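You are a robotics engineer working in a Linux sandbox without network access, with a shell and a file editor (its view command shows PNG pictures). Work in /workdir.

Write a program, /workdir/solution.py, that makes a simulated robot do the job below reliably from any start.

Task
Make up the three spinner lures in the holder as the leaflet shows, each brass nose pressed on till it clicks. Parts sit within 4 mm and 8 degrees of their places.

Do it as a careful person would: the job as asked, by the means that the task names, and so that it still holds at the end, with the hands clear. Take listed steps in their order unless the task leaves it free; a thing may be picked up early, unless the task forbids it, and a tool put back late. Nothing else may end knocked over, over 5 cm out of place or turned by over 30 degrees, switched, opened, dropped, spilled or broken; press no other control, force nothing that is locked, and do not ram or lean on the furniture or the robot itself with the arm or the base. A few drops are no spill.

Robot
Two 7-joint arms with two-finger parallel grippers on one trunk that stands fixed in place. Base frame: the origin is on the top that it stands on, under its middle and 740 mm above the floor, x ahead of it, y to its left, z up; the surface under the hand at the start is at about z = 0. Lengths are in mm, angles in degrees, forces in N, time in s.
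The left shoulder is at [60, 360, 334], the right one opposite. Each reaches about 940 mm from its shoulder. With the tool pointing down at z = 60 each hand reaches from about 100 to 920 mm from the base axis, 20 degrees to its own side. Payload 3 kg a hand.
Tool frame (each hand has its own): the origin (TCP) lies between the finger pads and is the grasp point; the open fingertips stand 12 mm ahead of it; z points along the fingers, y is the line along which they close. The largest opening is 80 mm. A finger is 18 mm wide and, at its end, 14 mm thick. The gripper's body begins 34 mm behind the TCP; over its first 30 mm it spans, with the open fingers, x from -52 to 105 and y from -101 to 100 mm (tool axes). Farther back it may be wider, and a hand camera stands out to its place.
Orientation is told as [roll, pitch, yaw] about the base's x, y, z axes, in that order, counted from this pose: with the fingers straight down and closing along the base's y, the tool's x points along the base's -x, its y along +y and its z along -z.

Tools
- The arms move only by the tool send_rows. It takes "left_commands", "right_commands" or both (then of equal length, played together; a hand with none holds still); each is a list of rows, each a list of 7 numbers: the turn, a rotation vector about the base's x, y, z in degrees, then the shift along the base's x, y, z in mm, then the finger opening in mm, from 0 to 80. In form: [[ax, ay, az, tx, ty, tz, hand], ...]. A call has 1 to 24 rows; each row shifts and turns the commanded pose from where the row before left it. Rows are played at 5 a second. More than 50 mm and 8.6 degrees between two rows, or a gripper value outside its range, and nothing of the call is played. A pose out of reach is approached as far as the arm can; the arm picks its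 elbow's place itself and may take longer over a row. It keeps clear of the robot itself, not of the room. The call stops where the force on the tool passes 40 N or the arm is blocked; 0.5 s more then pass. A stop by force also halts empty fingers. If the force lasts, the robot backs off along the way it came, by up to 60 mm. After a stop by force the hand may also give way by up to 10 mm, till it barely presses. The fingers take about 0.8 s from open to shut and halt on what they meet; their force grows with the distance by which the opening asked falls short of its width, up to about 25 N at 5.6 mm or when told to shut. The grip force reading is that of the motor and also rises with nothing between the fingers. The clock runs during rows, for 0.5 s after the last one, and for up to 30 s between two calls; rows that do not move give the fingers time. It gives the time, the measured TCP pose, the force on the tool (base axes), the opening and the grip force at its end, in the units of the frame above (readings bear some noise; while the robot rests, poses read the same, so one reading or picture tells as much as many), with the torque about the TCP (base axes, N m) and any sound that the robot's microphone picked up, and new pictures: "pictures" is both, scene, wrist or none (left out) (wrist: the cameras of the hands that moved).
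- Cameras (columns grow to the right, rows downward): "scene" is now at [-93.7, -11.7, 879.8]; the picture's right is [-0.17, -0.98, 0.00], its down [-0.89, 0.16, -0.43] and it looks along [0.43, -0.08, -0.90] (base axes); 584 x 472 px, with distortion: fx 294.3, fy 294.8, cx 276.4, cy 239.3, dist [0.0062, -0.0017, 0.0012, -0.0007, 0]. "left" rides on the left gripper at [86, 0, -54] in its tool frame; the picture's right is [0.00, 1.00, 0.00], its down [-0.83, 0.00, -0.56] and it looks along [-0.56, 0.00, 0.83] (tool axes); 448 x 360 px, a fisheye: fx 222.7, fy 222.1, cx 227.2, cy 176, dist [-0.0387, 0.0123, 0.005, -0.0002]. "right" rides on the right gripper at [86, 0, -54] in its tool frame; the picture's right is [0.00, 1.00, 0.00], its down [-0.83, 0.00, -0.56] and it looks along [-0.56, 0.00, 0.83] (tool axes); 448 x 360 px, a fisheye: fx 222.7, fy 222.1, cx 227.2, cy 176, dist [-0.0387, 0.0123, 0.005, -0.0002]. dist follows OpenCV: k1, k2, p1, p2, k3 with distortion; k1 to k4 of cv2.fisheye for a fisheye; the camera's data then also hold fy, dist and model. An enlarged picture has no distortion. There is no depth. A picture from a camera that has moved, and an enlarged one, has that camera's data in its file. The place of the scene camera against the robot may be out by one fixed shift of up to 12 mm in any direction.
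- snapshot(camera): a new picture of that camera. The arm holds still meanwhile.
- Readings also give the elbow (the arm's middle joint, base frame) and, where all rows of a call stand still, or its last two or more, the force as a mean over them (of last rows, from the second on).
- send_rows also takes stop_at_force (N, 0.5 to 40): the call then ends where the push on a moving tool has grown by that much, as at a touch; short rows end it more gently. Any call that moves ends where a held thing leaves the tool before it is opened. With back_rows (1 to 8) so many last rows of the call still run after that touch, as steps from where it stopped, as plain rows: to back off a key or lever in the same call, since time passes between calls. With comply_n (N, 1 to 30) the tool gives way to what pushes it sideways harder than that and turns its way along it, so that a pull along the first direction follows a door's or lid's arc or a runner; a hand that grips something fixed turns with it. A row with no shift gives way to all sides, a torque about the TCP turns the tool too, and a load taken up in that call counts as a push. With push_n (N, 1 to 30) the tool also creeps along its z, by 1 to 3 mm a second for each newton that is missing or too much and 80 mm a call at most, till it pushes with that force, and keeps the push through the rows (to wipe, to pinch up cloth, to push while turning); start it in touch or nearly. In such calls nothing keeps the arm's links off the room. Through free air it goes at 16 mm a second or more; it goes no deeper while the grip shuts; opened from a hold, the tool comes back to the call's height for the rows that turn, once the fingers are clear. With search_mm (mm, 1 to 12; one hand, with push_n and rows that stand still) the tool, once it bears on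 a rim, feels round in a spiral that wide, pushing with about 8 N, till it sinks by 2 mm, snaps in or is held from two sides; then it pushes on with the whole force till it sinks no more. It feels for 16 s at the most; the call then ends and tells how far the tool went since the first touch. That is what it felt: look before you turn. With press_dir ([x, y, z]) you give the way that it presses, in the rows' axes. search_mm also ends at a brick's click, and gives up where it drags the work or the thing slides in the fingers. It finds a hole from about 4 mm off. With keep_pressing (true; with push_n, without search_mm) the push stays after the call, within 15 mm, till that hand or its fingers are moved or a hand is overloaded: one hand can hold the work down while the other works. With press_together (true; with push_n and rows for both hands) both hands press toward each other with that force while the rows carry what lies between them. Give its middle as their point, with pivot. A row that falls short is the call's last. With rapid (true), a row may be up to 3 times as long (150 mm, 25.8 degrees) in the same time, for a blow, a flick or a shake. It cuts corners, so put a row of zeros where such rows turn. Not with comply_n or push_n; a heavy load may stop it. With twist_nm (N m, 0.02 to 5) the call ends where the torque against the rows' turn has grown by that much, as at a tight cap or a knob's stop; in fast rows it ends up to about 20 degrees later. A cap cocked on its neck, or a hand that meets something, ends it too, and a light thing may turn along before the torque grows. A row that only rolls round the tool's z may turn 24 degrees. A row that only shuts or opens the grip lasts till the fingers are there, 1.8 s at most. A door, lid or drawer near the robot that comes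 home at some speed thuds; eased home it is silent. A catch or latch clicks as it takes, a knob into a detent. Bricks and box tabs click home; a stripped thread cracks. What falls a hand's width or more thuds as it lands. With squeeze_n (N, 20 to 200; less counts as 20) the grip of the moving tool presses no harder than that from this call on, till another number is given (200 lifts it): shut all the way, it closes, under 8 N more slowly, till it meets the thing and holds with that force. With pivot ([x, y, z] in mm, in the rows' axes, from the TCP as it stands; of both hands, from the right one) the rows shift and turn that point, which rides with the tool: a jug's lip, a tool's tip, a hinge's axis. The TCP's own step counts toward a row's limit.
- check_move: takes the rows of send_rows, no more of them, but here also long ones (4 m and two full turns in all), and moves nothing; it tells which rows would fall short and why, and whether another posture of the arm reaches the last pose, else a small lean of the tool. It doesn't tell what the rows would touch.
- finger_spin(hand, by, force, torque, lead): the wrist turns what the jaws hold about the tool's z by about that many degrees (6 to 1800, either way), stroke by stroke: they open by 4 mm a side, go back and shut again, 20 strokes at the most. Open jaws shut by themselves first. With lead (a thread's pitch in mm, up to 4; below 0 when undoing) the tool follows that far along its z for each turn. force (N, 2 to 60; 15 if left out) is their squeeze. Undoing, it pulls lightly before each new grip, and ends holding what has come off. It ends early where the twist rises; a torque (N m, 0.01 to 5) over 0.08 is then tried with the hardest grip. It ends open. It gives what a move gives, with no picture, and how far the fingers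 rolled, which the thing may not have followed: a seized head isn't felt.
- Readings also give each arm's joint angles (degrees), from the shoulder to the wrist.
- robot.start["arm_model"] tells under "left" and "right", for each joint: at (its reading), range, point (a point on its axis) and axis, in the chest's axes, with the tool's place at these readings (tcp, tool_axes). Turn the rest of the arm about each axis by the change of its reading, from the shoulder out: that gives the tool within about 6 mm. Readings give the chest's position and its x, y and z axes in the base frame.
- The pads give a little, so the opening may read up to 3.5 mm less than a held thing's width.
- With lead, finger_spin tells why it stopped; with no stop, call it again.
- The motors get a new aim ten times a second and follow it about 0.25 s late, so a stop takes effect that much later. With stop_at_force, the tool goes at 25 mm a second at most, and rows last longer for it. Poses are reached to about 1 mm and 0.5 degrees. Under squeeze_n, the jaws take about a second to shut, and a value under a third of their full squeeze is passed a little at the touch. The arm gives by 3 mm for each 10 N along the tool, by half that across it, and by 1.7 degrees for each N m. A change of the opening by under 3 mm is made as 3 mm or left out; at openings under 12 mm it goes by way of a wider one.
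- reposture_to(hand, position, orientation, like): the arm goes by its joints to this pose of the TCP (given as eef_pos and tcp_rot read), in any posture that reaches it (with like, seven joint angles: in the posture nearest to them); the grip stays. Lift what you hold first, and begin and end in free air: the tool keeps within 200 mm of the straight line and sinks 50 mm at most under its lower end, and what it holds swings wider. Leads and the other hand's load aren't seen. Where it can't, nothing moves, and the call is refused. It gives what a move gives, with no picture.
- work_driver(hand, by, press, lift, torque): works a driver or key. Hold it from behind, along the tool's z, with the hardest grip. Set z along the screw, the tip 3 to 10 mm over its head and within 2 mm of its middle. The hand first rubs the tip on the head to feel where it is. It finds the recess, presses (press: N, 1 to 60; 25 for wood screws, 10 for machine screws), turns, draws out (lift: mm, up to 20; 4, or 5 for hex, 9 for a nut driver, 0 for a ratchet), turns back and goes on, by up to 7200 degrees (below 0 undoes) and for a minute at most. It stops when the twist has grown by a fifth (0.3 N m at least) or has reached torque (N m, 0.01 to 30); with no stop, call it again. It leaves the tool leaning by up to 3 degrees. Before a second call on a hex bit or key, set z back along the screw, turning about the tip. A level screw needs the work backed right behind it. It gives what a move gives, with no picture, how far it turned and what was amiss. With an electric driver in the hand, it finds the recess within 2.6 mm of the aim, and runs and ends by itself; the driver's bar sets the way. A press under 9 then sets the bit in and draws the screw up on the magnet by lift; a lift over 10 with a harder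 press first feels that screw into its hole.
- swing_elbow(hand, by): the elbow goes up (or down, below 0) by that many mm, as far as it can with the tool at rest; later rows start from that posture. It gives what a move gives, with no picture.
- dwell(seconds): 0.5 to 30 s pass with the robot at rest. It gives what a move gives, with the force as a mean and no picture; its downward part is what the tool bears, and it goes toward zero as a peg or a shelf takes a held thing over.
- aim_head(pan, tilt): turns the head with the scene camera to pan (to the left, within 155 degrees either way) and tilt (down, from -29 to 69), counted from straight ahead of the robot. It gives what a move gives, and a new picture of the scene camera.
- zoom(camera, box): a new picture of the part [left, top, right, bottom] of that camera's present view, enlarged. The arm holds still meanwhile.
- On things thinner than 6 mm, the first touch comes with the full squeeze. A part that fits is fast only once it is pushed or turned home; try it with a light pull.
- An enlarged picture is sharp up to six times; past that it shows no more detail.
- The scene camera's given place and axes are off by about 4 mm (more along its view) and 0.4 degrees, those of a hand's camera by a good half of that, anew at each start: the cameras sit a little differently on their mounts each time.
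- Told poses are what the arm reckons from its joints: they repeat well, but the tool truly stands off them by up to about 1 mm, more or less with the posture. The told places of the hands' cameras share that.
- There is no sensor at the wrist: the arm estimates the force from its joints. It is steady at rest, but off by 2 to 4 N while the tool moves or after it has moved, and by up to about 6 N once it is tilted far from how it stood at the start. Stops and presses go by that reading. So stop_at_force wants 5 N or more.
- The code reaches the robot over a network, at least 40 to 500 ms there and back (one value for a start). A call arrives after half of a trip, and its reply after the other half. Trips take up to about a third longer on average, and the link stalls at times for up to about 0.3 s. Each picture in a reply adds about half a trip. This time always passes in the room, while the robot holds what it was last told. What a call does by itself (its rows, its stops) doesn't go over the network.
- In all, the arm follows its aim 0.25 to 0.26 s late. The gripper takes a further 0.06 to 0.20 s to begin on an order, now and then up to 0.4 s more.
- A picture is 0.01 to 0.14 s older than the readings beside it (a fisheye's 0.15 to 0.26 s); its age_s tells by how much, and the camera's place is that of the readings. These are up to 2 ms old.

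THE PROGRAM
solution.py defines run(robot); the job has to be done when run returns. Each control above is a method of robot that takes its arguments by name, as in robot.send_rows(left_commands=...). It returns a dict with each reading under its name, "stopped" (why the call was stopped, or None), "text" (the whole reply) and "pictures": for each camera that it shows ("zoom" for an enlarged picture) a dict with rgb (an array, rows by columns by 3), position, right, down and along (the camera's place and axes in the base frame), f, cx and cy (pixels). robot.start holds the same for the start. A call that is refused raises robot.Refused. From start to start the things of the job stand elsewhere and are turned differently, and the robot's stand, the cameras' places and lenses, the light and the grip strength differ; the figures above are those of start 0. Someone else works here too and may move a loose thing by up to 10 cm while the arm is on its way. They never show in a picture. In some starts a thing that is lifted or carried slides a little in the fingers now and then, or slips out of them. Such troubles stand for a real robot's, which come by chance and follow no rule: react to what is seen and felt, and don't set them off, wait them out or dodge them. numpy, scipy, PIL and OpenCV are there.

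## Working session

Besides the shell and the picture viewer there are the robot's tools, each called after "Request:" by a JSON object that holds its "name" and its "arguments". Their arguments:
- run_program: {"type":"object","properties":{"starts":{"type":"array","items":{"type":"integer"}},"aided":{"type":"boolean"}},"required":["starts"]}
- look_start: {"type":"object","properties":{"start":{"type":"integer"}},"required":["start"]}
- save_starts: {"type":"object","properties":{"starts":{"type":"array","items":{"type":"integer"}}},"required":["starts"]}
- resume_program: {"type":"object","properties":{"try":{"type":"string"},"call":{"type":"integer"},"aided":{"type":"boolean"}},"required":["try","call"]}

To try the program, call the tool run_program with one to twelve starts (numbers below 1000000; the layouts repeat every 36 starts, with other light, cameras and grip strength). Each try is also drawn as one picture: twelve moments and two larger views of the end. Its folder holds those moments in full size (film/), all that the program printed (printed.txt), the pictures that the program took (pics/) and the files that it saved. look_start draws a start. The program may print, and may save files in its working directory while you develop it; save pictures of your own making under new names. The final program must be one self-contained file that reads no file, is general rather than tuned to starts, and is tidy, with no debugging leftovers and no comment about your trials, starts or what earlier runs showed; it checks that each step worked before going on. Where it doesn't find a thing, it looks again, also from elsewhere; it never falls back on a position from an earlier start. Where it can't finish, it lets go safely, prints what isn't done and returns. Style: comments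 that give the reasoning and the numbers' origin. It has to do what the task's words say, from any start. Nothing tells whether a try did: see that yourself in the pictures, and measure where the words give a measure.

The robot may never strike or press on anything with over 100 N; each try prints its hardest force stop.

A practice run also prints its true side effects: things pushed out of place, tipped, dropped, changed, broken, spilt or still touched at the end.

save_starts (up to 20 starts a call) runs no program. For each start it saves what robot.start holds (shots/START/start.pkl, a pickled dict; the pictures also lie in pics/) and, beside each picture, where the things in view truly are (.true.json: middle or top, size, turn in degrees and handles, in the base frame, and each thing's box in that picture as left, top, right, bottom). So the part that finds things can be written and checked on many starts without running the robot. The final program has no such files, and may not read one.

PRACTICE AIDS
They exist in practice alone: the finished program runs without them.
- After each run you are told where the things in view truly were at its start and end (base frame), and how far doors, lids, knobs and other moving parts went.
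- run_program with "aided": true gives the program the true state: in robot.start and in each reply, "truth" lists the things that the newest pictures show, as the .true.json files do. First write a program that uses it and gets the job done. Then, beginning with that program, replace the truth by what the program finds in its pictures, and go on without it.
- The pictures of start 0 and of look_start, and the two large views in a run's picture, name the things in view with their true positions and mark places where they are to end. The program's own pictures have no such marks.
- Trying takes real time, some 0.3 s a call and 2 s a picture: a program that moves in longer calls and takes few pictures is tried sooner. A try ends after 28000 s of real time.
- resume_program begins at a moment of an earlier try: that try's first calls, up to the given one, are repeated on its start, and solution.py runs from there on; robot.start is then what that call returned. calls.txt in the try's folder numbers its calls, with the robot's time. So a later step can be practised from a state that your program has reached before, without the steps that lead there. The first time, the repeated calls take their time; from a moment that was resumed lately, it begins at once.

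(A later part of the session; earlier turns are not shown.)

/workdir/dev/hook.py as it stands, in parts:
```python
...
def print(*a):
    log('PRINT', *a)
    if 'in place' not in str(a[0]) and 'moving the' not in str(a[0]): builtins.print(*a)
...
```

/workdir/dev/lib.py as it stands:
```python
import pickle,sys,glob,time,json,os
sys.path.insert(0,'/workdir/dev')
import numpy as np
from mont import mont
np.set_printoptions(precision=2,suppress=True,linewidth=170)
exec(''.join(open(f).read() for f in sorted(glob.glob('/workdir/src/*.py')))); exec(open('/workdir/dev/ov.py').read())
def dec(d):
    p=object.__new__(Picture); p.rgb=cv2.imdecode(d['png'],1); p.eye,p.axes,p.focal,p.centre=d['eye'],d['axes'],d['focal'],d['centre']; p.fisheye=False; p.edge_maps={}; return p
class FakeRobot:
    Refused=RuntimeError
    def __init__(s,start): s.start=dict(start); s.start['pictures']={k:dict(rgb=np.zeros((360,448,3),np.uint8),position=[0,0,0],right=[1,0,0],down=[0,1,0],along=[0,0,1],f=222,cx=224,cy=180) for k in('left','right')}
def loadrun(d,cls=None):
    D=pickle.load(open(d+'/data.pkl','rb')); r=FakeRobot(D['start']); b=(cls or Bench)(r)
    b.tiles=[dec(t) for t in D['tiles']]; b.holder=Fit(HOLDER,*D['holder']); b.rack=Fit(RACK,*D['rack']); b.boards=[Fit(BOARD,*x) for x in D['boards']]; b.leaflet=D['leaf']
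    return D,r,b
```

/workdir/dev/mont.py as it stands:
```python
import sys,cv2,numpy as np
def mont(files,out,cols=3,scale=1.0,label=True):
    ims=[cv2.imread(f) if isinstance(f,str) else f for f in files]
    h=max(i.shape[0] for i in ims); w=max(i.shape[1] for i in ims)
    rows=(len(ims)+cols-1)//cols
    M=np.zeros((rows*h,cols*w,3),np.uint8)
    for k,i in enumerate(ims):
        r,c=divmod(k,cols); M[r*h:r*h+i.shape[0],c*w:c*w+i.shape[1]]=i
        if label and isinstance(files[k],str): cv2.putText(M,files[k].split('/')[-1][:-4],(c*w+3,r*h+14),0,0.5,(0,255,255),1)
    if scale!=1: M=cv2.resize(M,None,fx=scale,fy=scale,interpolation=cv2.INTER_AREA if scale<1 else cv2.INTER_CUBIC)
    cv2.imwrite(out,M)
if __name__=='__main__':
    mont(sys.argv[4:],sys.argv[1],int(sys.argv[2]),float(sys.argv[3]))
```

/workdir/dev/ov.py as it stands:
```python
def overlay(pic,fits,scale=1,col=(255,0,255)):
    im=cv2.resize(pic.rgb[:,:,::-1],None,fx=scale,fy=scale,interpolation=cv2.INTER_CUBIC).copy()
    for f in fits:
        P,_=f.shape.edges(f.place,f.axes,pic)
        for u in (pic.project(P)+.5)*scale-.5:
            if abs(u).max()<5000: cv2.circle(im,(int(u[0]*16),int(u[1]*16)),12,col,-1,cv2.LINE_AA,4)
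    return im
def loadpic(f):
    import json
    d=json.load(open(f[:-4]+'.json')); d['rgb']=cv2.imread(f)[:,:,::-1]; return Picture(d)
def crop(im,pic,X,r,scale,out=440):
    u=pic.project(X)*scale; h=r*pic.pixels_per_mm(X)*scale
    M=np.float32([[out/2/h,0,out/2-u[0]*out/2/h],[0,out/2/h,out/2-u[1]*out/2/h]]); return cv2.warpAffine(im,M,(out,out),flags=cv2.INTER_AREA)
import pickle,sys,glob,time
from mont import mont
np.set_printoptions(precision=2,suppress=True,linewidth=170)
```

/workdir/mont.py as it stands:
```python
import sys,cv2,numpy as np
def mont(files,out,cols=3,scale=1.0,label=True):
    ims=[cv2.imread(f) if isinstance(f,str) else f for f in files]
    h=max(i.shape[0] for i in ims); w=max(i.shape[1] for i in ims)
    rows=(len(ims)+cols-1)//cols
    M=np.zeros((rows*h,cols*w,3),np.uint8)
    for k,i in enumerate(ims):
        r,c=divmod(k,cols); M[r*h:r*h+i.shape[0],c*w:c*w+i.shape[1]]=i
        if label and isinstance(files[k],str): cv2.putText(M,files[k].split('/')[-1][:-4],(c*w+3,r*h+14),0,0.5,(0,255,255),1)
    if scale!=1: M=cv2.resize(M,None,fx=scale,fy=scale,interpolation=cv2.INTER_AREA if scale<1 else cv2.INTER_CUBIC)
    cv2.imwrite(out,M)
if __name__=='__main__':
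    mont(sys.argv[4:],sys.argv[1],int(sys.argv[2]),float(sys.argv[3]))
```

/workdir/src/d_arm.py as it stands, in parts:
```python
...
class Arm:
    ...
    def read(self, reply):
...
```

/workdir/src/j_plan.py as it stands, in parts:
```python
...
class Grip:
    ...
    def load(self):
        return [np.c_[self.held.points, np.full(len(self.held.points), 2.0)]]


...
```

```bash
cd /workdir; grep -v "choose\|up share" runs/021_start149/log.txt | cut -c1-200 | awk 'NR>25' | grep -n "PRINT\|travel\|stopped\|nose\|SURVEY\|SWEEP\|heard\|let go" | cut -c1-190 | tail -120
```

```text
24:[236 449s]   let go at [302.7 176.   73.6] F [ 0.6 -0.3  0.5] gap 1.6 tilt 0 part [303.74 174.9    6.02] tilt 0
26:[242 456s] PRINT blue lure: blue body in place
32:[272 514s]   let go at [388.7 261.4  68.9] F [-1.2  0.5 -1.3] gap 14.7 tilt -24 part [389.21 262.37  51.94] tilt 0
34:[278 521s] PRINT yellow lure: red big bead in place
40:[310 581s]   let go at [345.4 218.9  67.2] F [1.4 1.5 3.3] gap 15.0 tilt -12 part [346.83 219.25  53.17] tilt 0
42:[316 588s] PRINT green lure: orange big bead in place
48:[345 641s]   let go at [304.6 177.3  68.6] F [ 1.8  0.8 -1.2] gap 15.0 tilt -12 part [304.72 176.68  53.85] tilt 1
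50:[351 648s] PRINT blue lure: pink big bead in place
54:[372 692s]   let go at [381.8  14.3  15.6] F [-0.1  0.4 -0.3] gap 42.2 tilt -12 part [381.81  14.23   0.7 ] tilt 0
61:[411 760s]   let go at [389.7 262.3  76. ] F [ 0.  -0.1 -0.2] gap 10.6 tilt 12 part [389.56 262.57  61.48] tilt 1
63:[417 767s] PRINT yellow lure: gold propeller in place
67:[440 811s]   let go at [170.  169.6  14.2] F [1.4 0.9 0.7] gap 42.6 tilt 0 part [169.89 169.81   0.7 ] tilt 0
71:[452 828s]    travel: no clear way for the right arm [ 77.  25.   3. 132.  -3.  24. -37.] [ 78.  27.   0. 128.  -0.  24.  49.]
72:[452 828s] PRINT no arm finds a way there
75:[458 838s]    travel: no clear way for the right arm [ 78.  25.   3. 132.  -3.  24. -37.] [  78.   27.   -0.  128.    0.   24. -132.]
76:[458 838s] PRINT no arm finds a way there
79:[464 848s]    travel: no clear way for the right arm [ 78.  25.   2. 132.  -3.  24. -37.] [  76.   27.    1.  131.  -34.   16. -101.]
80:[464 848s] PRINT no arm finds a way there
84:[479 882s]    travel: no clear way for the right arm [ 78.  27.  -1. 131. -32.  16.  77.] [  63.   38.   -0.   94.    4.   60. -165.]
87:[491 902s]   let go at [345.9 219.5  76.6] F [ 1.8  1.4 -1.4] gap 10.6 tilt -12 part [347.18 219.45  61.47] tilt 1
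89:[497 916s] PRINT green lure: silver propeller in place
93:[518 964s]   let go at [170.3 170.   16.2] F [ 1.8  1.2 -0.1] gap 42.6 tilt 24 part [170.11 170.08   0.5 ] tilt 0
97:[532 988s]    travel: no clear way for the right arm [ 77.  24.   3. 132.  -3.  23. -38.] [  78.   27.    0.  128.   -0.   24. -162.]
98:[532 988s] PRINT no arm finds a way there
104:[559 1038s]    stopped: stopped in row 8 (right hand): the force on the tool changed by as much as was asked; the  [('right', [304.4, 179.1, 109.5], [1.2, 0.4, 0.5])]
105:[564 1046s]    stopped: stopped in row 9 (right hand): the force on the tool changed by as much as was asked; the  [('right', [306.1, 179.5, 109.6], [1.9, 0.9, 0.3])]
106:[570 1060s]   let go at [303.3 177.1  74.9] F [ 0.6  0.3 -0.2] gap 10.6 tilt -0 part [303.81 175.83  61.38] tilt 1
108:[576 1068s] PRINT blue lure: gold propeller in place
114:[601 1120s]   let go at [388.8 261.2  87.9] F [-0.5  1.5  0.2] gap 11.8 tilt -24 part [389.   261.78  71.69] tilt 1
116:[607 1128s] PRINT yellow lure: black small bead in place
122:[638 1191s]   let go at [346.  220.1  89.3] F [-0.2 -0.6  2.4] gap 11.8 tilt 24 part [346.97 219.12  71.92] tilt 2
124:[644 1199s] PRINT green lure: white small bead in place
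130:[676 1262s]   let go at [304.4 177.5  86.6] F [-1.3  1.3  0.2] gap 11.5 tilt -24 part [304.88 177.9   71.08] tilt 2
132:[682 1269s] PRINT blue lure: yellow small bead in place
133:[692 1289s]  inspect right nw [ 33. 164.] brass nose share 0.83 at [148.36  93.97   6.35] tilt 90.0 yaw 102 | ('brass nose', array([ 0.24, -0.86, -0.65]), 90) 2s
134:[692 1289s]  pick nose 24.7 right cost 21 room 12.1 yaw 12 tilt 36 at [137.12  91.55  16.5 ] q [ 72.  26.  -0. 129.  40.  53.  27.]
136:[703 1328s]   let go at [368.1  -0.6  17.1] F [-0.8  0.1  3. ] gap 12.5 tilt 36 part [365.21  10.11   6.95] tilt 90
137:[710 1340s]  inspect right nw [260. 260.] brass nose share 0.83 at [368.75  10.05   6.33] tilt 90.0 yaw -166 | ('brass nose', array([ 1.1 , -0.95,  0.33]), 89) 3s
138:[717 1354s]  inspect right nw [259. 162.] brass nose share 0.89 at [307.01 -72.94   6.35] tilt 90.0 yaw 63 | ('brass nose', array([ 1.05, -0.83, -0.65]), 90) 2s
139:[717 1354s]  pick nose 24.7 right cost 16 room 15.0 yaw -27 tilt 24 at [296.77 -67.71  16.12] q [ 47.  13.  -0. 151.  48.  32.  30.]
141:[730 1386s]   let go at [154.7 127.6  16.8] F [1.6 1.3 1. ] gap 12.5 tilt 24 part [164.56 121.96   7.17] tilt 90
142:[737 1398s]  inspect right nw [ 20. 200.] brass nose share 0.84 at [163.4  119.73   6.34] tilt 90.0 yaw 61 | ('brass nose', array([ 0.7 , -0.69,  0.34]), 89) 3s
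143:[744 1412s]  inspect right nw [263. 263.] brass nose share 0.82 at [368.63   9.53   6.35] tilt 90.0 yaw 15 | ('brass nose', array([ 1.08, -1.44,  0.35]), 89) 3s
144:[744 1412s]  pick nose 24.7 right cost 15 room 15.0 yaw -255 tilt 24 at [371.59  -1.58  16.12] q [ 53.  25.   0. 129. -27.  45. -29.]
146:[754 1456s]   let go at [297.8 -99.4  16.7] F [ 0.6 -0.8  1.6] gap 11.8 tilt 24 part [287.91 -93.75   7.03] tilt 90
147:[761 1468s]  inspect right nw [280. 140.] brass nose share 0.83 at [287.64 -94.25   6.35] tilt 90.0 yaw 61 | ('brass nose', array([ 1.39, -0.75,  0.35]), 89) 3s
148:[766 1480s]  inspect right nw [280. 140.] brass nose share 0.81 at [287.37 -93.88   6.33] tilt 90.0 yaw -121 | ('brass nose', array([ 0.94, -0.7 ,  0.33]), 89) 2s
149:[766 1480s]  pick nose 24.7 right cost 21 room 10.2 yaw -211 tilt -30 at [297.28 -99.72  16.39] q [  41.   12.   -0.  153.   51.   37. -156.]
150:[766 1480s]    travel: no clear way for the right arm [  44.    6.    0.  167.    0.    7. -137.] [  41.   12.   -0.  153.   51.   37. -156.]
151:[766 1480s] PRINT no arm finds a way there
152:[767 1484s]    travel: no clear way for the right arm [  44.   -4.    0.  168.    0.   16. -137.] [ 45.  11.  -0. 154.  23.  28.  24.]
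153:[772 1493s]  inspect right nw [280. 139.] brass nose share 0.85 at [287.71 -94.32   6.35] tilt 90.0 yaw -119 | ('brass nose', array([ 1.42, -0.89,  0.35]), 89) 3s
154:[772 1493s]  pick nose 24.7 right cost 20 room 15.0 yaw -209 tilt 24 at [297.74 -99.95  16.12] q [ 48.  10.   0. 157. -73.  25. -32.]
156:[783 1537s]   let go at [ 283.1 -113.    17.2] F [-0.2 -1.5  2.6] gap 11.8 tilt 24 part [ 283.07 -102.34    7.59] tilt 90
157:[790 1548s]  inspect right nw [280. 120.] brass nose share 0.85 at [ 283.86 -102.23    6.35] tilt 90.0 yaw -0 | ('brass nose', array([ 0.84, -0.66,  0.35]), 90) 3s
158:[797 1563s]  inspect right nw [280. 121.] brass nose share 0.77 at [ 283.62 -101.44    6.35] tilt 90.0 yaw -179 | ('brass nose', array([0.92, 0.14, 0.35]), 90) 3s
159:[797 1563s]  pick nose 24.7 right cost 26 room 15.0 yaw -269 tilt -30 at [ 283.88 -112.94   16.39] q [  48.    8.    0.  160.  117.   23. -158.]
161:[808 1594s]   let go at [322.6 -79.8  16. ] F [ 2.3  1.2 -4. ] gap 11.8 tilt 50 part [324.6  -72.21   2.77] tilt 10
162:[819 1615s]  inspect right nw [280. 180.] brass nose share 0.78 at [325.5  -74.13   0.  ] tilt 0.0 yaw 53 | ('brass nose', array([ 1.5 , -1.13, -0.57]), 0) 5s
163:[829 1637s]  inspect left nw [ 21. 197.] brass nose share 0.87 at [163.4  120.37   6.35] tilt 90.0 yaw 60 | ('brass nose', array([0.75, 0.03, 0.35]), 89) 3s
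164:[829 1637s]  pick nose 24.7 left cost 44 room 15.0 yaw -30 tilt -24 at [153.42 126.07  16.12] q [  65.    2.   -1.  170. -130.   18. -196.]
165:[829 1637s]    travel: no clear way for the left arm [  68.  -11.    4.  166.    6.   41. -173.] [  65.    2.   -1.  170. -130.   18. -196.]
166:[829 1637s] PRINT no arm finds a way there
167:[842 1664s]  inspect right nw [244. 565.] brass nose share 0.77 at [562.75 227.72  18.35] tilt 90.0 yaw -106 | ('brass nose', array([ 0.63, -1.04, -0.65]), 90) 2s
168:[842 1664s]  pick nose 24.7 right cost 28 room 8.3 yaw -196 tilt 24 at [573.79 224.5   28.12] q [ 52.  58.   0.  70. -31.  47. -91.]
170:[852 1698s]    travel: the right arm refused a move: it found no way there; nothing moved [59. 50.  2. 77. -1. 50. -7.] [68. 53.  0. 80. 33. 48. 76.]
171:[858 1711s]   let go at [368.3  -0.5  16.6] F [-0.8 -0.6  2.3] gap 12.5 tilt 24 part [365.46  10.09   7.81] tilt 90
172:[865 1722s]  inspect right nw [260. 260.] brass nose share 0.83 at [368.12  10.48   6.35] tilt 90.0 yaw -164 | ('brass nose', array([ 0.78, -1.44,  0.35]), 90) 3s
173:[870 1731s]  inspect right nw [262. 263.] brass nose share 0.83 at [368.24  10.64   6.35] tilt 90.0 yaw 15 | ('brass nose', array([ 0.65, -1.34,  0.35]), 90) 2s
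174:[870 1731s]  pick nose 24.7 right cost 15 room 15.0 yaw -255 tilt 24 at [371.16  -0.48  16.12] q [ 54.  25.   0. 129. -27.  45. -29.]
176:[879 1767s]   let go at [367.8  -1.1  16.6] F [-0.4  0.4  3. ] gap 11.8 tilt 24 part [364.88  10.03   7.25] tilt 90
177:[886 1779s]  inspect right nw [260. 260.] brass nose share 0.82 at [366.22  10.87   6.35] tilt 90.0 yaw -166 | ('brass nose', array([ 0.55, -1.13,  0.35]), 89) 4s
178:[891 1790s]  inspect right nw [260. 261.] brass nose share 0.83 at [366.3   10.64   6.35] tilt 90.0 yaw 15 | ('brass nose', array([ 0.67, -1.35,  0.35]), 89) 3s
179:[891 1790s]  pick nose 24.7 right cost 15 room 15.0 yaw -255 tilt 24 at [369.19  -0.49  16.12] q [ 54.  25.   0. 129. -27.  45. -29.]
181:[900 1825s]   let go at [367.9  -0.5  16.8] F [-0.2 -0.3  2.2] gap 11.8 tilt 24 part [364.96  10.5    7.05] tilt 90
182:[907 1837s]  inspect right nw [260. 260.] brass nose share 0.83 at [365.64  11.62   6.35] tilt 90.0 yaw -165 | ('brass nose', array([ 1.01, -1.38,  0.35]), 90) 4s
183:[912 1847s]  inspect right nw [259. 261.] brass nose share 0.84 at [365.62  11.74   6.35] tilt 90.0 yaw 13 | ('brass nose', array([ 0.76, -1.32,  0.35]), 90) 3s
184:[912 1847s]  pick nose 24.7 right cost 15 room 15.0 yaw -257 tilt 24 at [368.31   0.56  16.12] q [ 54.  25.   0. 129. -26.  45. -28.]
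186:[921 1890s]   let go at [368.4  -0.8  16.6] F [0.6 0.  1.8] gap 11.8 tilt 24 part [365.44  10.37   6.95] tilt 90
187:[928 1904s]  inspect right nw [260. 261.] brass nose share 0.82 at [366.36  10.47   6.34] tilt 90.0 yaw -165 | ('brass nose', array([ 0.8 , -0.51,  0.34]), 89) 5s
188:[933 1914s]  inspect right nw [261. 261.] brass nose share 0.83 at [366.36  10.43   6.35] tilt 90.0 yaw 15 | ('brass nose', array([ 0.81, -0.54,  0.35]), 89) 3s
189:[933 1914s]  pick nose 24.7 right cost 15 room 15.0 yaw -255 tilt 24 at [369.32  -0.68  16.12] q [ 54.  25.   0. 130. -27.  45. -29.]
191:[944 1962s]   let go at [367.9  -0.8  16.8] F [ 1.7 -0.6  2.5] gap 11.8 tilt 24 part [364.99   9.95   6.95] tilt 90
192:[951 1974s]  inspect right nw [260. 260.] brass nose share 0.83 at [365.85  10.34   6.33] tilt 90.0 yaw -165 | ('brass nose', array([ 1.23, -0.66,  0.33]), 89) 5s
193:[956 1986s]  inspect right nw [260. 261.] brass nose share 0.82 at [365.64  10.26   6.35] tilt 90.0 yaw -165 | ('brass nose', array([ 1.11, -0.71,  0.35]), 89) 3s
194:[956 1986s]  pick nose 24.7 right cost 15 room 15.0 yaw -255 tilt 24 at [368.62  -0.85  16.12] q [ 54.  25.   0. 130. -27.  45. -29.]
196:[965 2031s]   let go at [368.4  -1.2  16.3] F [-0.1 -0.7  0.5] gap 11.8 tilt 24 part [365.38  10.07   6.65] tilt 90
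197:[972 2043s]  inspect right nw [260. 260.] brass nose share 0.80 at [366.36  10.63   6.35] tilt 90.0 yaw -166 | ('brass nose', array([ 1.71, -1.37,  0.35]), 90) 4s
198:[977 2052s]  inspect right nw [260. 261.] brass nose share 0.83 at [366.29  11.14   6.35] tilt 90.0 yaw 13 | ('brass nose', array([ 1.34, -0.93,  0.35]), 90) 2s
199:[977 2052s]  pick nose 24.7 right cost 15 room 15.0 yaw -257 tilt 24 at [368.9   -0.06  16.12] q [ 54.  25.   0. 129. -26.  45. -28.]
201:[988 2099s]   let go at [368.2  -0.6  16.3] F [ 0.8 -1.6  3.6] gap 11.8 tilt 24 part [365.28  10.21   6.75] tilt 90
202:[995 2112s]  inspect right nw [260. 260.] brass nose share 0.82 at [365.42  10.26   6.35] tilt 90.0 yaw 15 | ('brass nose', array([ 0.95, -0.7 ,  0.35]), 90) 5s
203:[1000 2122s]  inspect right nw [260. 260.] brass nose share 0.84 at [365.38  10.11   6.35] tilt 90.0 yaw 15 | ('brass nose', array([ 0.92, -0.84,  0.35]), 90) 3s
204:[1000 2122s]  pick nose 24.7 right cost 15 room 15.0 yaw -255 tilt 24 at [368.41  -0.99  16.12] q [ 54.  25.   0. 130. -27.  44. -29.]
206:[1009 2166s]   let go at [368.   -0.6  16.5] F [0.2 0.5 1.8] gap 11.8 tilt 24 part [364.99  10.47   6.85] tilt 90
207:[1016 2179s]  inspect right nw [260. 260.] brass nose share 0.84 at [365.67  10.92   6.33] tilt 90.0 yaw -164 | ('brass nose', array([ 1.35, -0.99,  0.33]), 89) 5s
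208:[1021 2190s]  inspect right nw [260. 261.] brass nose share 0.84 at [365.53  10.92   6.35] tilt 90.0 yaw 16 | ('brass nose', array([ 1.28, -0.97,  0.35]), 89) 3s
209:[1021 2190s]  pick nose 24.7 right cost 15 room 15.0 yaw -254 tilt 24 at [368.75  -0.12  16.12] q [ 54.  25.   0. 130. -27.  44. -29.]
211:[1030 2232s]   let go at [367.9  -1.1  15.8] F [-0.6 -0.8  3.2] gap 11.8 tilt 24 part [364.92  10.15   6.27] tilt 90
212:[1037 2244s]  inspect right nw [260. 260.] brass nose share 0.82 at [365.95  10.86   6.35] tilt 90.0 yaw -166 | ('brass nose', array([ 1.21, -1.17,  0.35]), 89) 4s
213:[1042 2254s]  inspect right nw [260. 261.] brass nose share 0.84 at [365.58  11.12   6.35] tilt 90.0 yaw 14 | ('brass nose', array([ 0.82, -0.91,  0.35]), 89) 3s
214:[1042 2254s]  pick nose 24.7 right cost 15 room 15.0 yaw -256 tilt 24 at [368.35  -0.04  16.12] q [ 54.  25.   0. 129. -26.  45. -28.]
216:[1051 2292s]   let go at [368.4  -1.3  16.7] F [-0.2 -1.   3.6] gap 11.8 tilt 24 part [365.4    9.94   6.95] tilt 90
217:[1058 2304s]  inspect right nw [260. 260.] brass nose share 0.83 at [366.6   10.59   6.35] tilt 90.0 yaw -166 | ('brass nose', array([ 0.77, -0.45,  0.35]), 89) 5s
218:[1063 2314s]  inspect right nw [261. 261.] brass nose share 0.85 at [366.46  10.6    6.35] tilt 90.0 yaw -166 | ('brass nose', array([ 0.64, -0.44,  0.35]), 89) 2s
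219:[1063 2314s]  pick nose 24.7 right cost 15 room 15.0 yaw -256 tilt 24 at [369.19  -0.57  16.12] q [ 54.  25.   0. 129. -26.  45. -28.]
221:[1074 2353s]   let go at [368.2  -0.4  16. ] F [ 0.3 -1.6  2.5] gap 11.8 tilt 24 part [365.38  10.33   6.95] tilt 90
222:[1081 2365s]  inspect right nw [260. 260.] brass nose share 0.83 at [366.02  10.35   6.35] tilt 90.0 yaw -165 | ('brass nose', array([ 1.57, -0.59,  0.35]), 90) 4s
223:[1086 2376s]  inspect right nw [261. 261.] brass nose share 0.82 at [365.85  10.14   6.35] tilt 90.0 yaw 15 | ('brass nose', array([ 1.43, -0.8 ,  0.35]), 90) 3s
224:[1086 2376s]  pick nose 24.7 right cost 15 room 15.0 yaw -255 tilt 24 at [368.92  -0.94  16.12] q [ 54.  25.   0. 130. -27.  44. -29.]
226:[1097 2424s]   let go at [367.9  -0.7  16.6] F [-0.8 -1.6  2.4] gap 11.8 tilt 24 part [365.01  10.13   7.25] tilt 90
227:[1104 2436s]  inspect right nw [260. 260.] brass nose share 0.83 at [365.77  10.77   6.35] tilt 90.0 yaw -165 | ('brass nose', array([ 1.17, -1.22,  0.35]), 89) 5s
228:[1109 2447s]  inspect right nw [260. 261.] brass nose share 0.83 at [365.69  11.2    6.35] tilt 90.0 yaw 15 | ('brass nose', array([ 1.11, -0.78,  0.35]), 89) 3s
229:[1109 2447s]  pick nose 24.7 right cost 15 room 15.0 yaw -255 tilt 24 at [368.62   0.08  16.12] q [ 54.  25.   0. 129. -27.  45. -29.]
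231:[1118 2490s]   let go at [368.1  -0.4  17. ] F [ 1.  -0.7  2.1] gap 11.8 tilt 24 part [365.12  10.46   6.85] tilt 90
232:[1125 2501s]  inspect right nw [260. 260.] brass nose share 0.83 at [366.14  10.12   6.34] tilt 90.0 yaw -165 | ('brass nose', array([ 0.68, -0.83,  0.34]), 89) 3s
233:[1130 2509s]  inspect right nw [261. 261.] brass nose share 0.83 at [365.99  10.33   6.35] tilt 90.0 yaw -165 | ('brass nose', array([ 0.53, -0.62,  0.35]), 89) 2s
234:[1130 2509s]  pick nose 24.7 right cost 15 room 15.0 yaw -255 tilt 24 at [369.02  -0.77  16.12] q [ 54.  25.   0. 130. -27.  45. -29.]
236:[1141 2555s]   let go at [368.2  -1.   16.5] F [-0.4 -0.9  3.5] gap 11.8 tilt 24 part [365.1   10.16   7.15] tilt 90
237:[1148 2567s]  inspect right nw [260. 260.] brass nose share 0.83 at [365.85  11.12   6.35] tilt 90.0 yaw -167 | ('brass nose', array([ 0.86, -0.96,  0.35]), 89) 4s
```

```bash
cd /workdir; dmesg 2>/dev/null | tail -5; grep "PRINT\|travel\|stopped\|SURVEY\|SWEEP\|heard\|None" runs/021_start152/log.txt | cut -c1-170 | tail -30; grep inspect runs/021_start152/log.txt | head -17 | cut -c1-150; echo; grep "PRINT\|travel\|stopped\|SURVEY\|SWEEP\|heard\|None" runs/021_start154/log.txt | cut -c1-170 | tail; python - <<'E'
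import pickle,numpy as np
D=pickle.load(open('/workdir/runs/018_start125/data.pkl','rb')); m=D['start']['arm_model']['right']; print(m['range']); print(np.round(m['point'])); print(np.round(m['axis'],2)); print(m['at'],m['tcp'])
E
```

```text
[453 765s] PRINT no room to take the silver propeller
[459 774s]    upright None
[464 780s]    upright None
[464 780s]  choose True None 1s
[464 780s] PRINT no room to take the silver propeller
[470 789s]    upright None
[475 795s]    upright None
[475 795s]  choose True None 1s
[475 795s] PRINT no room to take the silver propeller
[481 804s]    upright None
[486 810s]    upright None
[486 810s]  choose True None 1s
[486 810s] PRINT no room to take the silver propeller
[492 819s]    upright None
[497 825s]    upright None
[497 825s]  choose True None 1s
[497 825s] PRINT no room to take the silver propeller
[503 834s]    upright None
[508 841s]    upright None
[508 841s]  choose True None 1s
[508 841s] PRINT no room to take the silver propeller
[514 850s]    upright None
[519 857s]    upright None
[519 857s]  choose True None 1s
[519 857s] PRINT no room to take the silver propeller
[525 866s]    upright None
[530 872s]    upright None
[530 872s]  choose True None 1s
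[530 872s] PRINT no room to take the silver propeller
[531 876s] SURVEY
[64 90s]  inspect right nw [211. 343.] yellow body share 0.87 at [391.09  94.06   4.  ] tilt 0.0 yaw -0 | ('yellow lure body', array([-0.91,  1.06,  0
[69 97s]  inspect right nw [212. 395.] blue body share 0.85 at [429.34 130.09   4.  ] tilt 0.0 yaw 0 | ('blue lure body', array([-0.66,  1.09,  0.  ])
[74 104s]  inspect right nw [213. 447.] green body share 0.81 at [466.9  165.74   4.  ] tilt 0.0 yaw 0 | ('green lure body', array([-1.1 ,  0.74,  0. 
[82 119s]  inspect right nw [256. 187.] pink big bead share 0.95 at [313.11 -47.49   0.  ] tilt 0.0 yaw 1 | ('big pink bead', array([-0.89,  0.51,  0.
[89 130s]  inspect right nw [ 74. 253.] brass nose share 0.84 at [232.11 138.55   6.35] tilt 90.0 yaw -1 | ('brass nose', array([-1.03,  1.12, -0.65])
[94 140s]  inspect right nw [129. 397.] brass nose share 0.85 at [383.46 191.37   6.34] tilt 90.0 yaw -79 | ('brass nose', array([-0.73,  0.87, -0.66]
[101 154s]  inspect right nw [300. 413.] orange big bead share 0.95 at [504.54  81.22   0.  ] tilt 0.0 yaw 1 | ('big orange bead', array([-1.46,  1.22
[111 174s]  inspect left nw [264. 443.] brass nose share 0.81 at [497.46 118.45   6.34] tilt 90.0 yaw -26 | ('brass nose', array([ 0.34, -1.48, -0.66]
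[121 194s]  inspect right nw [134. 473.] red big bead share 0.95 at [429.22 241.24   0.  ] tilt 0.0 yaw -1 | ('big red bead', array([-1.78,  1.24,  0.
[126 204s]  inspect right nw [ -7. 514.] None 4s
[136 223s]  inspect left nw [188. 592.] yellow small bead share 0.99 at [545.02 281.1   12.  ] tilt 0.0 yaw -1 | ('small yellow bead', array([-0.98, -
[141 233s]  inspect left nw [228. 673.] gold propeller share 0.85 at [637.99 315.33   0.  ] tilt 0.0 yaw 117 | ('gold propeller', array([-0.01, -0.67,
[150 248s]  inspect left nw [-70. 268.] white small bead share 1.00 at [142.96 236.83   0.  ] tilt 0.0 yaw -0 | ('small white bead', array([-0.04, -1.
[158 262s]  inspect left nw [263. 403.] black small bead share 0.76 at [475.16  99.29   0.  ] tilt 0.0 yaw 0 | ('small black bead', array([ 0.16, -1.7
[165 275s]  inspect left nw [ -4. 384.] silver propeller share 0.81 at [271.71 273.13   0.  ] tilt 0.0 yaw 14 | ('silver propeller', array([ 0.71, -0.
[172 288s]  inspect left nw [176. 558.] None 6s
[177 301s]  inspect left nw [107. 552.] None 6s

[146 276s] PRINT moving the brass nose away from the holder
[198 390s]    stopped: stopped in row 9 (left hand): the force on the tool changed by as much as was asked; the c [('left', [303.4, -177.2, 88.2], [-0.4, -0.5, -0.1])]
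[203 401s]    stopped: stopped in row 8 (left hand): the force on the tool changed by as much as was asked; the c [('left', [303.0, -175.3, 73.5], [1.1, -1.4, 1.4])]
[209 408s] PRINT yellow lure: yellow body in place
[240 464s] PRINT green lure: green body in place
[274 530s] PRINT blue lure: blue body in place
[313 602s] PRINT yellow lure: red big bead in place
[353 677s] PRINT green lure: orange big bead in place
[392 748s] PRINT blue lure: pink big bead in place
[460 872s] PRINT yellow lure: gold propeller in place
[[-164.0, 164.0], [-99.0, 99.0], [-164.0, 164.0], [6.0, 174.0], [-164.0, 164.0], [-33.0, 179.0], [-209.0, 119.0]]
[[  60. -360.    0.]
 [  60. -360.    0.]
 [ -38. -302.  295.]
 [  30. -338.  324.]
 [ 324. -496.  118.]
 [ 324. -496.  118.]
 [ 401. -539.   11.]]
[[ 0.    0.    1.  ]
 [ 0.51  0.86  0.  ]
 [-0.31  0.18  0.93]
 [ 0.47  0.88 -0.02]
 [ 0.63 -0.35 -0.69]
 [ 0.48  0.88 -0.  ]
 [-0.   -0.   -1.  ]]
[-30.4, -21.17, 2.85, 154.95, 1.31, 46.22, -28.69] [401.1, -538.9, -88.8]
```

```bash
cd /workdir; grep "inspect\|PRINT\|choose" runs/021_start152/log.txt | sed -n '18,60p' | grep -v "in place" | cut -c1-170 | awk 'NR<6 || /prop/' | head -14; ls runs/018_start116 runs/017_start116 runs/016_start116 2>/dev/null; ls -d runs/01[678]*
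```

```text
[186 319s]  inspect right nw [ 92. 314.] None 5s
[186 319s]  choose True (14.1, 'right cost 7 room 15.0 yaw -150 tilt 0 at [391.09  94.06  72.  ] q [  54.   22.   -0.  125.    0.   33. -156.]') 1s
[192 344s]  inspect right nw [210. 343.] yellow body share 0.90 at [391.18  94.31   4.  ] tilt 0.0 yaw 0 | ('yellow lure body', array([-0.82,  1.31,  0.  ]), 0) 2s
[192 344s]  choose True (14.1, 'right cost 7 room 15.0 yaw -150 tilt 0 at [391.18  94.31  72.  ] q [  54.   22.   -0.  125.    0.   33. -156.]') 1s
[219 384s]  choose True (14.1, 'right cost 7 room 15.0 yaw -150 tilt 0 at [466.9  165.74  72.  ] q [  52.   36.   -0.  100.    0.   43. -158.]') 1s
[397 681s]  inspect left nw [228. 674.] gold propeller share 0.79 at [638.27 315.39   0.  ] tilt 0.0 yaw 118 | ('gold propeller', array([ 0.27, -0.61,  0.  ]), 0) 2s
[426 724s] PRINT no room to take the silver propeller
[442 750s] PRINT no room to take the silver propeller
[453 765s] PRINT no room to take the silver propeller
[464 780s] PRINT no room to take the silver propeller
[475 795s] PRINT no room to take the silver propeller
[486 810s] PRINT no room to take the silver propeller
[497 825s] PRINT no room to take the silver propeller
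runs/017_start116:
calls.txt
data.pkl
film
film.png
log.txt
pics
printed.txt
solution.py
runs/016_start111
runs/016_start112
runs/017_start108
runs/017_start109
runs/017_start110
runs/017_start113
runs/017_start114
runs/017_start115
runs/017_start116
runs/017_start117
runs/017_start118
runs/018_start119
runs/018_start120
runs/018_start121
runs/018_start122
runs/018_start123
runs/018_start124
runs/018_start125
runs/018_start126
runs/018_start127
```

```bash
cd /workdir; python - <<'E'
import pickle,numpy as np
exec(open('/workdir/dev/lib.py').read())
W={**pickle.load(open('dev/world0.pkl','rb')),**pickle.load(open('dev/world1.pkl','rb'))}
for d in sorted(W,key=lambda s:s[-3:]):
    D,r,b=loadrun(d); out=[]
    for name,place,axes,mm,share in W[d]['parts']:
        if name=='body': continue
        t=np.degrees(np.arccos(np.clip(axes[2,2],-1,1)))
        out.append('%s(%d,%d%s%s)'%(name[0] if name!='big bead' else 'B',place@b.inward,place@b.along,',z%d'%place[2] if place[2]>7 else '',',t%d'%t if 1<t and (name!='nose' or abs(t-90)>1) else ''))
    print(d[-3:],b.side,len(out),' '.join(sorted(out)))
print(D.keys(), D['truth'][:2] if 'truth' in D else '')
E
```

```text
108 1 12 B(22,122) B(290,558) B(41,244) n(198,801) n(278,509) n(9,182) p(133,490) p(251,194) p(37,472) s(-15,82) s(179,494) s(253,254)
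109 1 12 B(43,641,z12) B(62,191,z12) B(74,568,z12) n(185,132) n(239,540) n(277,568) p(260,260) p(284,341) p(72,76) s(246,151) s(280,640) s(89,154,z12)
110 -1 12 B(229,140) B(246,185) B(7,588) n(23,737) n(255,253) n(300,379) p(267,523) p(294,216) p(54,526) s(-50,323) s(114,757) s(312,493)
111 1 11 B(238,546) B(245,213) B(247,724) n(-34,719,z18) n(115,390) n(26,443) p(247,49) p(264,428) s(-41,138) s(15,338) s(245,597)
112 -1 11 B(148,608,z12) B(261,146) B(8,366) n(224,231) n(277,522,z18) n(71,271) p(145,256,z8,t77) p(229,616,z12) p(278,435) s(-25,530) s(29,696)
113 -1 12 B(144,349) B(153,421) B(265,440) n(236,558,z18) n(268,165) n(38,171) p(127,519) p(37,762) p(62,268) s(-61,544) s(170,190,z12) s(66,612)
114 1 11 B(129,198,z12) B(245,729) B(91,489) n(120,23) n(30,527) n(44,663,z10) p(154,317) p(245,507) s(-4,379) s(257,43) s(260,133)
115 1 11 B(40,520) B(51,399,z7,t90) B(88,768) n(-44,646,z18) n(-61,666,z18) n(174,23) p(-30,318) p(334,236) p(58,693,z12) s(162,80) s(38,125)
116 -1 12 B(134,473) B(254,187) B(300,414) n(136,406) n(266,435) n(67,261) p(-2,385) p(-5,513) p(227,673) s(-67,269) s(185,583,z12) s(263,406)
117 1 12 B(227,270) B(246,732) B(27,626) n(128,485) n(267,154) n(30,674) p(166,311) p(279,512) p(39,159) s(149,361) s(155,443,t90) s(30,389)
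118 1 10 B(8,316) n(108,693,z18) n(137,267) n(140,743,z18) p(207,271) p(259,131) p(265,529,t12) s(-2,661) s(237,193) s(272,438)
119 1 11 B(198,153,z12) B(24,288) B(289,620) n(227,781) n(284,178,t66) n(58,614,z18) p(157,312) p(299,498) p(74,516) s(17,383) s(97,580,z12)
120 -1 10 B(151,439) B(34,685) n(142,56,z18) n(153,506) n(29,268) p(157,784) p(29,494) s(157,181,z12) s(229,557) s(279,420)
121 1 9 B(10,151) B(17,389) B(235,158) n(131,664) n(163,135,z18) n(245,522) p(164,106,z12) p(180,29,z12) p(266,277)
122 1 10 B(267,342) B(45,268) B(6,530) n(124,458) n(240,75) n(27,626) p(33,771) s(125,510) s(39,505) s(55,407)
123 -1 12 B(118,487) B(41,534) B(47,153,z12) n(173,164) n(24,351) n(304,594) p(147,423,t21) p(196,293) p(258,640) s(-42,453) s(249,285) s(56,328)
124 -1 12 B(227,118) B(52,314) B(58,665,z12) n(137,232,z18) n(22,758,z18) n(50,271) p(-16,368) p(175,526) p(208,-2) s(-48,217) s(165,631) s(52,530)
125 1 12 B(10,397) B(123,337) B(218,647) n(166,503) n(30,580) n(63,256) p(12,453) p(168,85,z12) p(54,110) s(-28,394) s(68,299) s(86,558,z12)
126 -1 12 B(16,402) B(23,491) B(276,266) n(14,102) n(227,20) n(97,741) p(18,630) p(200,624,z12) p(98,496) s(151,295) s(256,307,t7) s(74,287)
127 1 10 B(7,376) B(71,744) n(169,490) n(299,523) n(36,398) p(207,316) p(239,643) p(303,114) s(283,328) s(43,615,z12)
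dict_keys(['leaflet', 'side', 'tiles', 'blobs', 'start', 'holder', 'rack', 'boards', 'leaf', 'cal', 'looks', 'truth']) [{'name': 'yellow lure body', 'centre': [504.0, -189.0, 49.0], 'size': [14.0, 14.0, 90.0], 'yaw': -46.0, 'tilt': 0, 'foot_top_z': [4.0, 94.0]}, {'name': 'big red bead', 'centre': [270.0, -259.0, 7.0], 'size': [16.0, 16.0, 14.0], 'yaw': 171.0, 'tilt': 0, 'foot_top_z': [0.0, 14.0]}]
```

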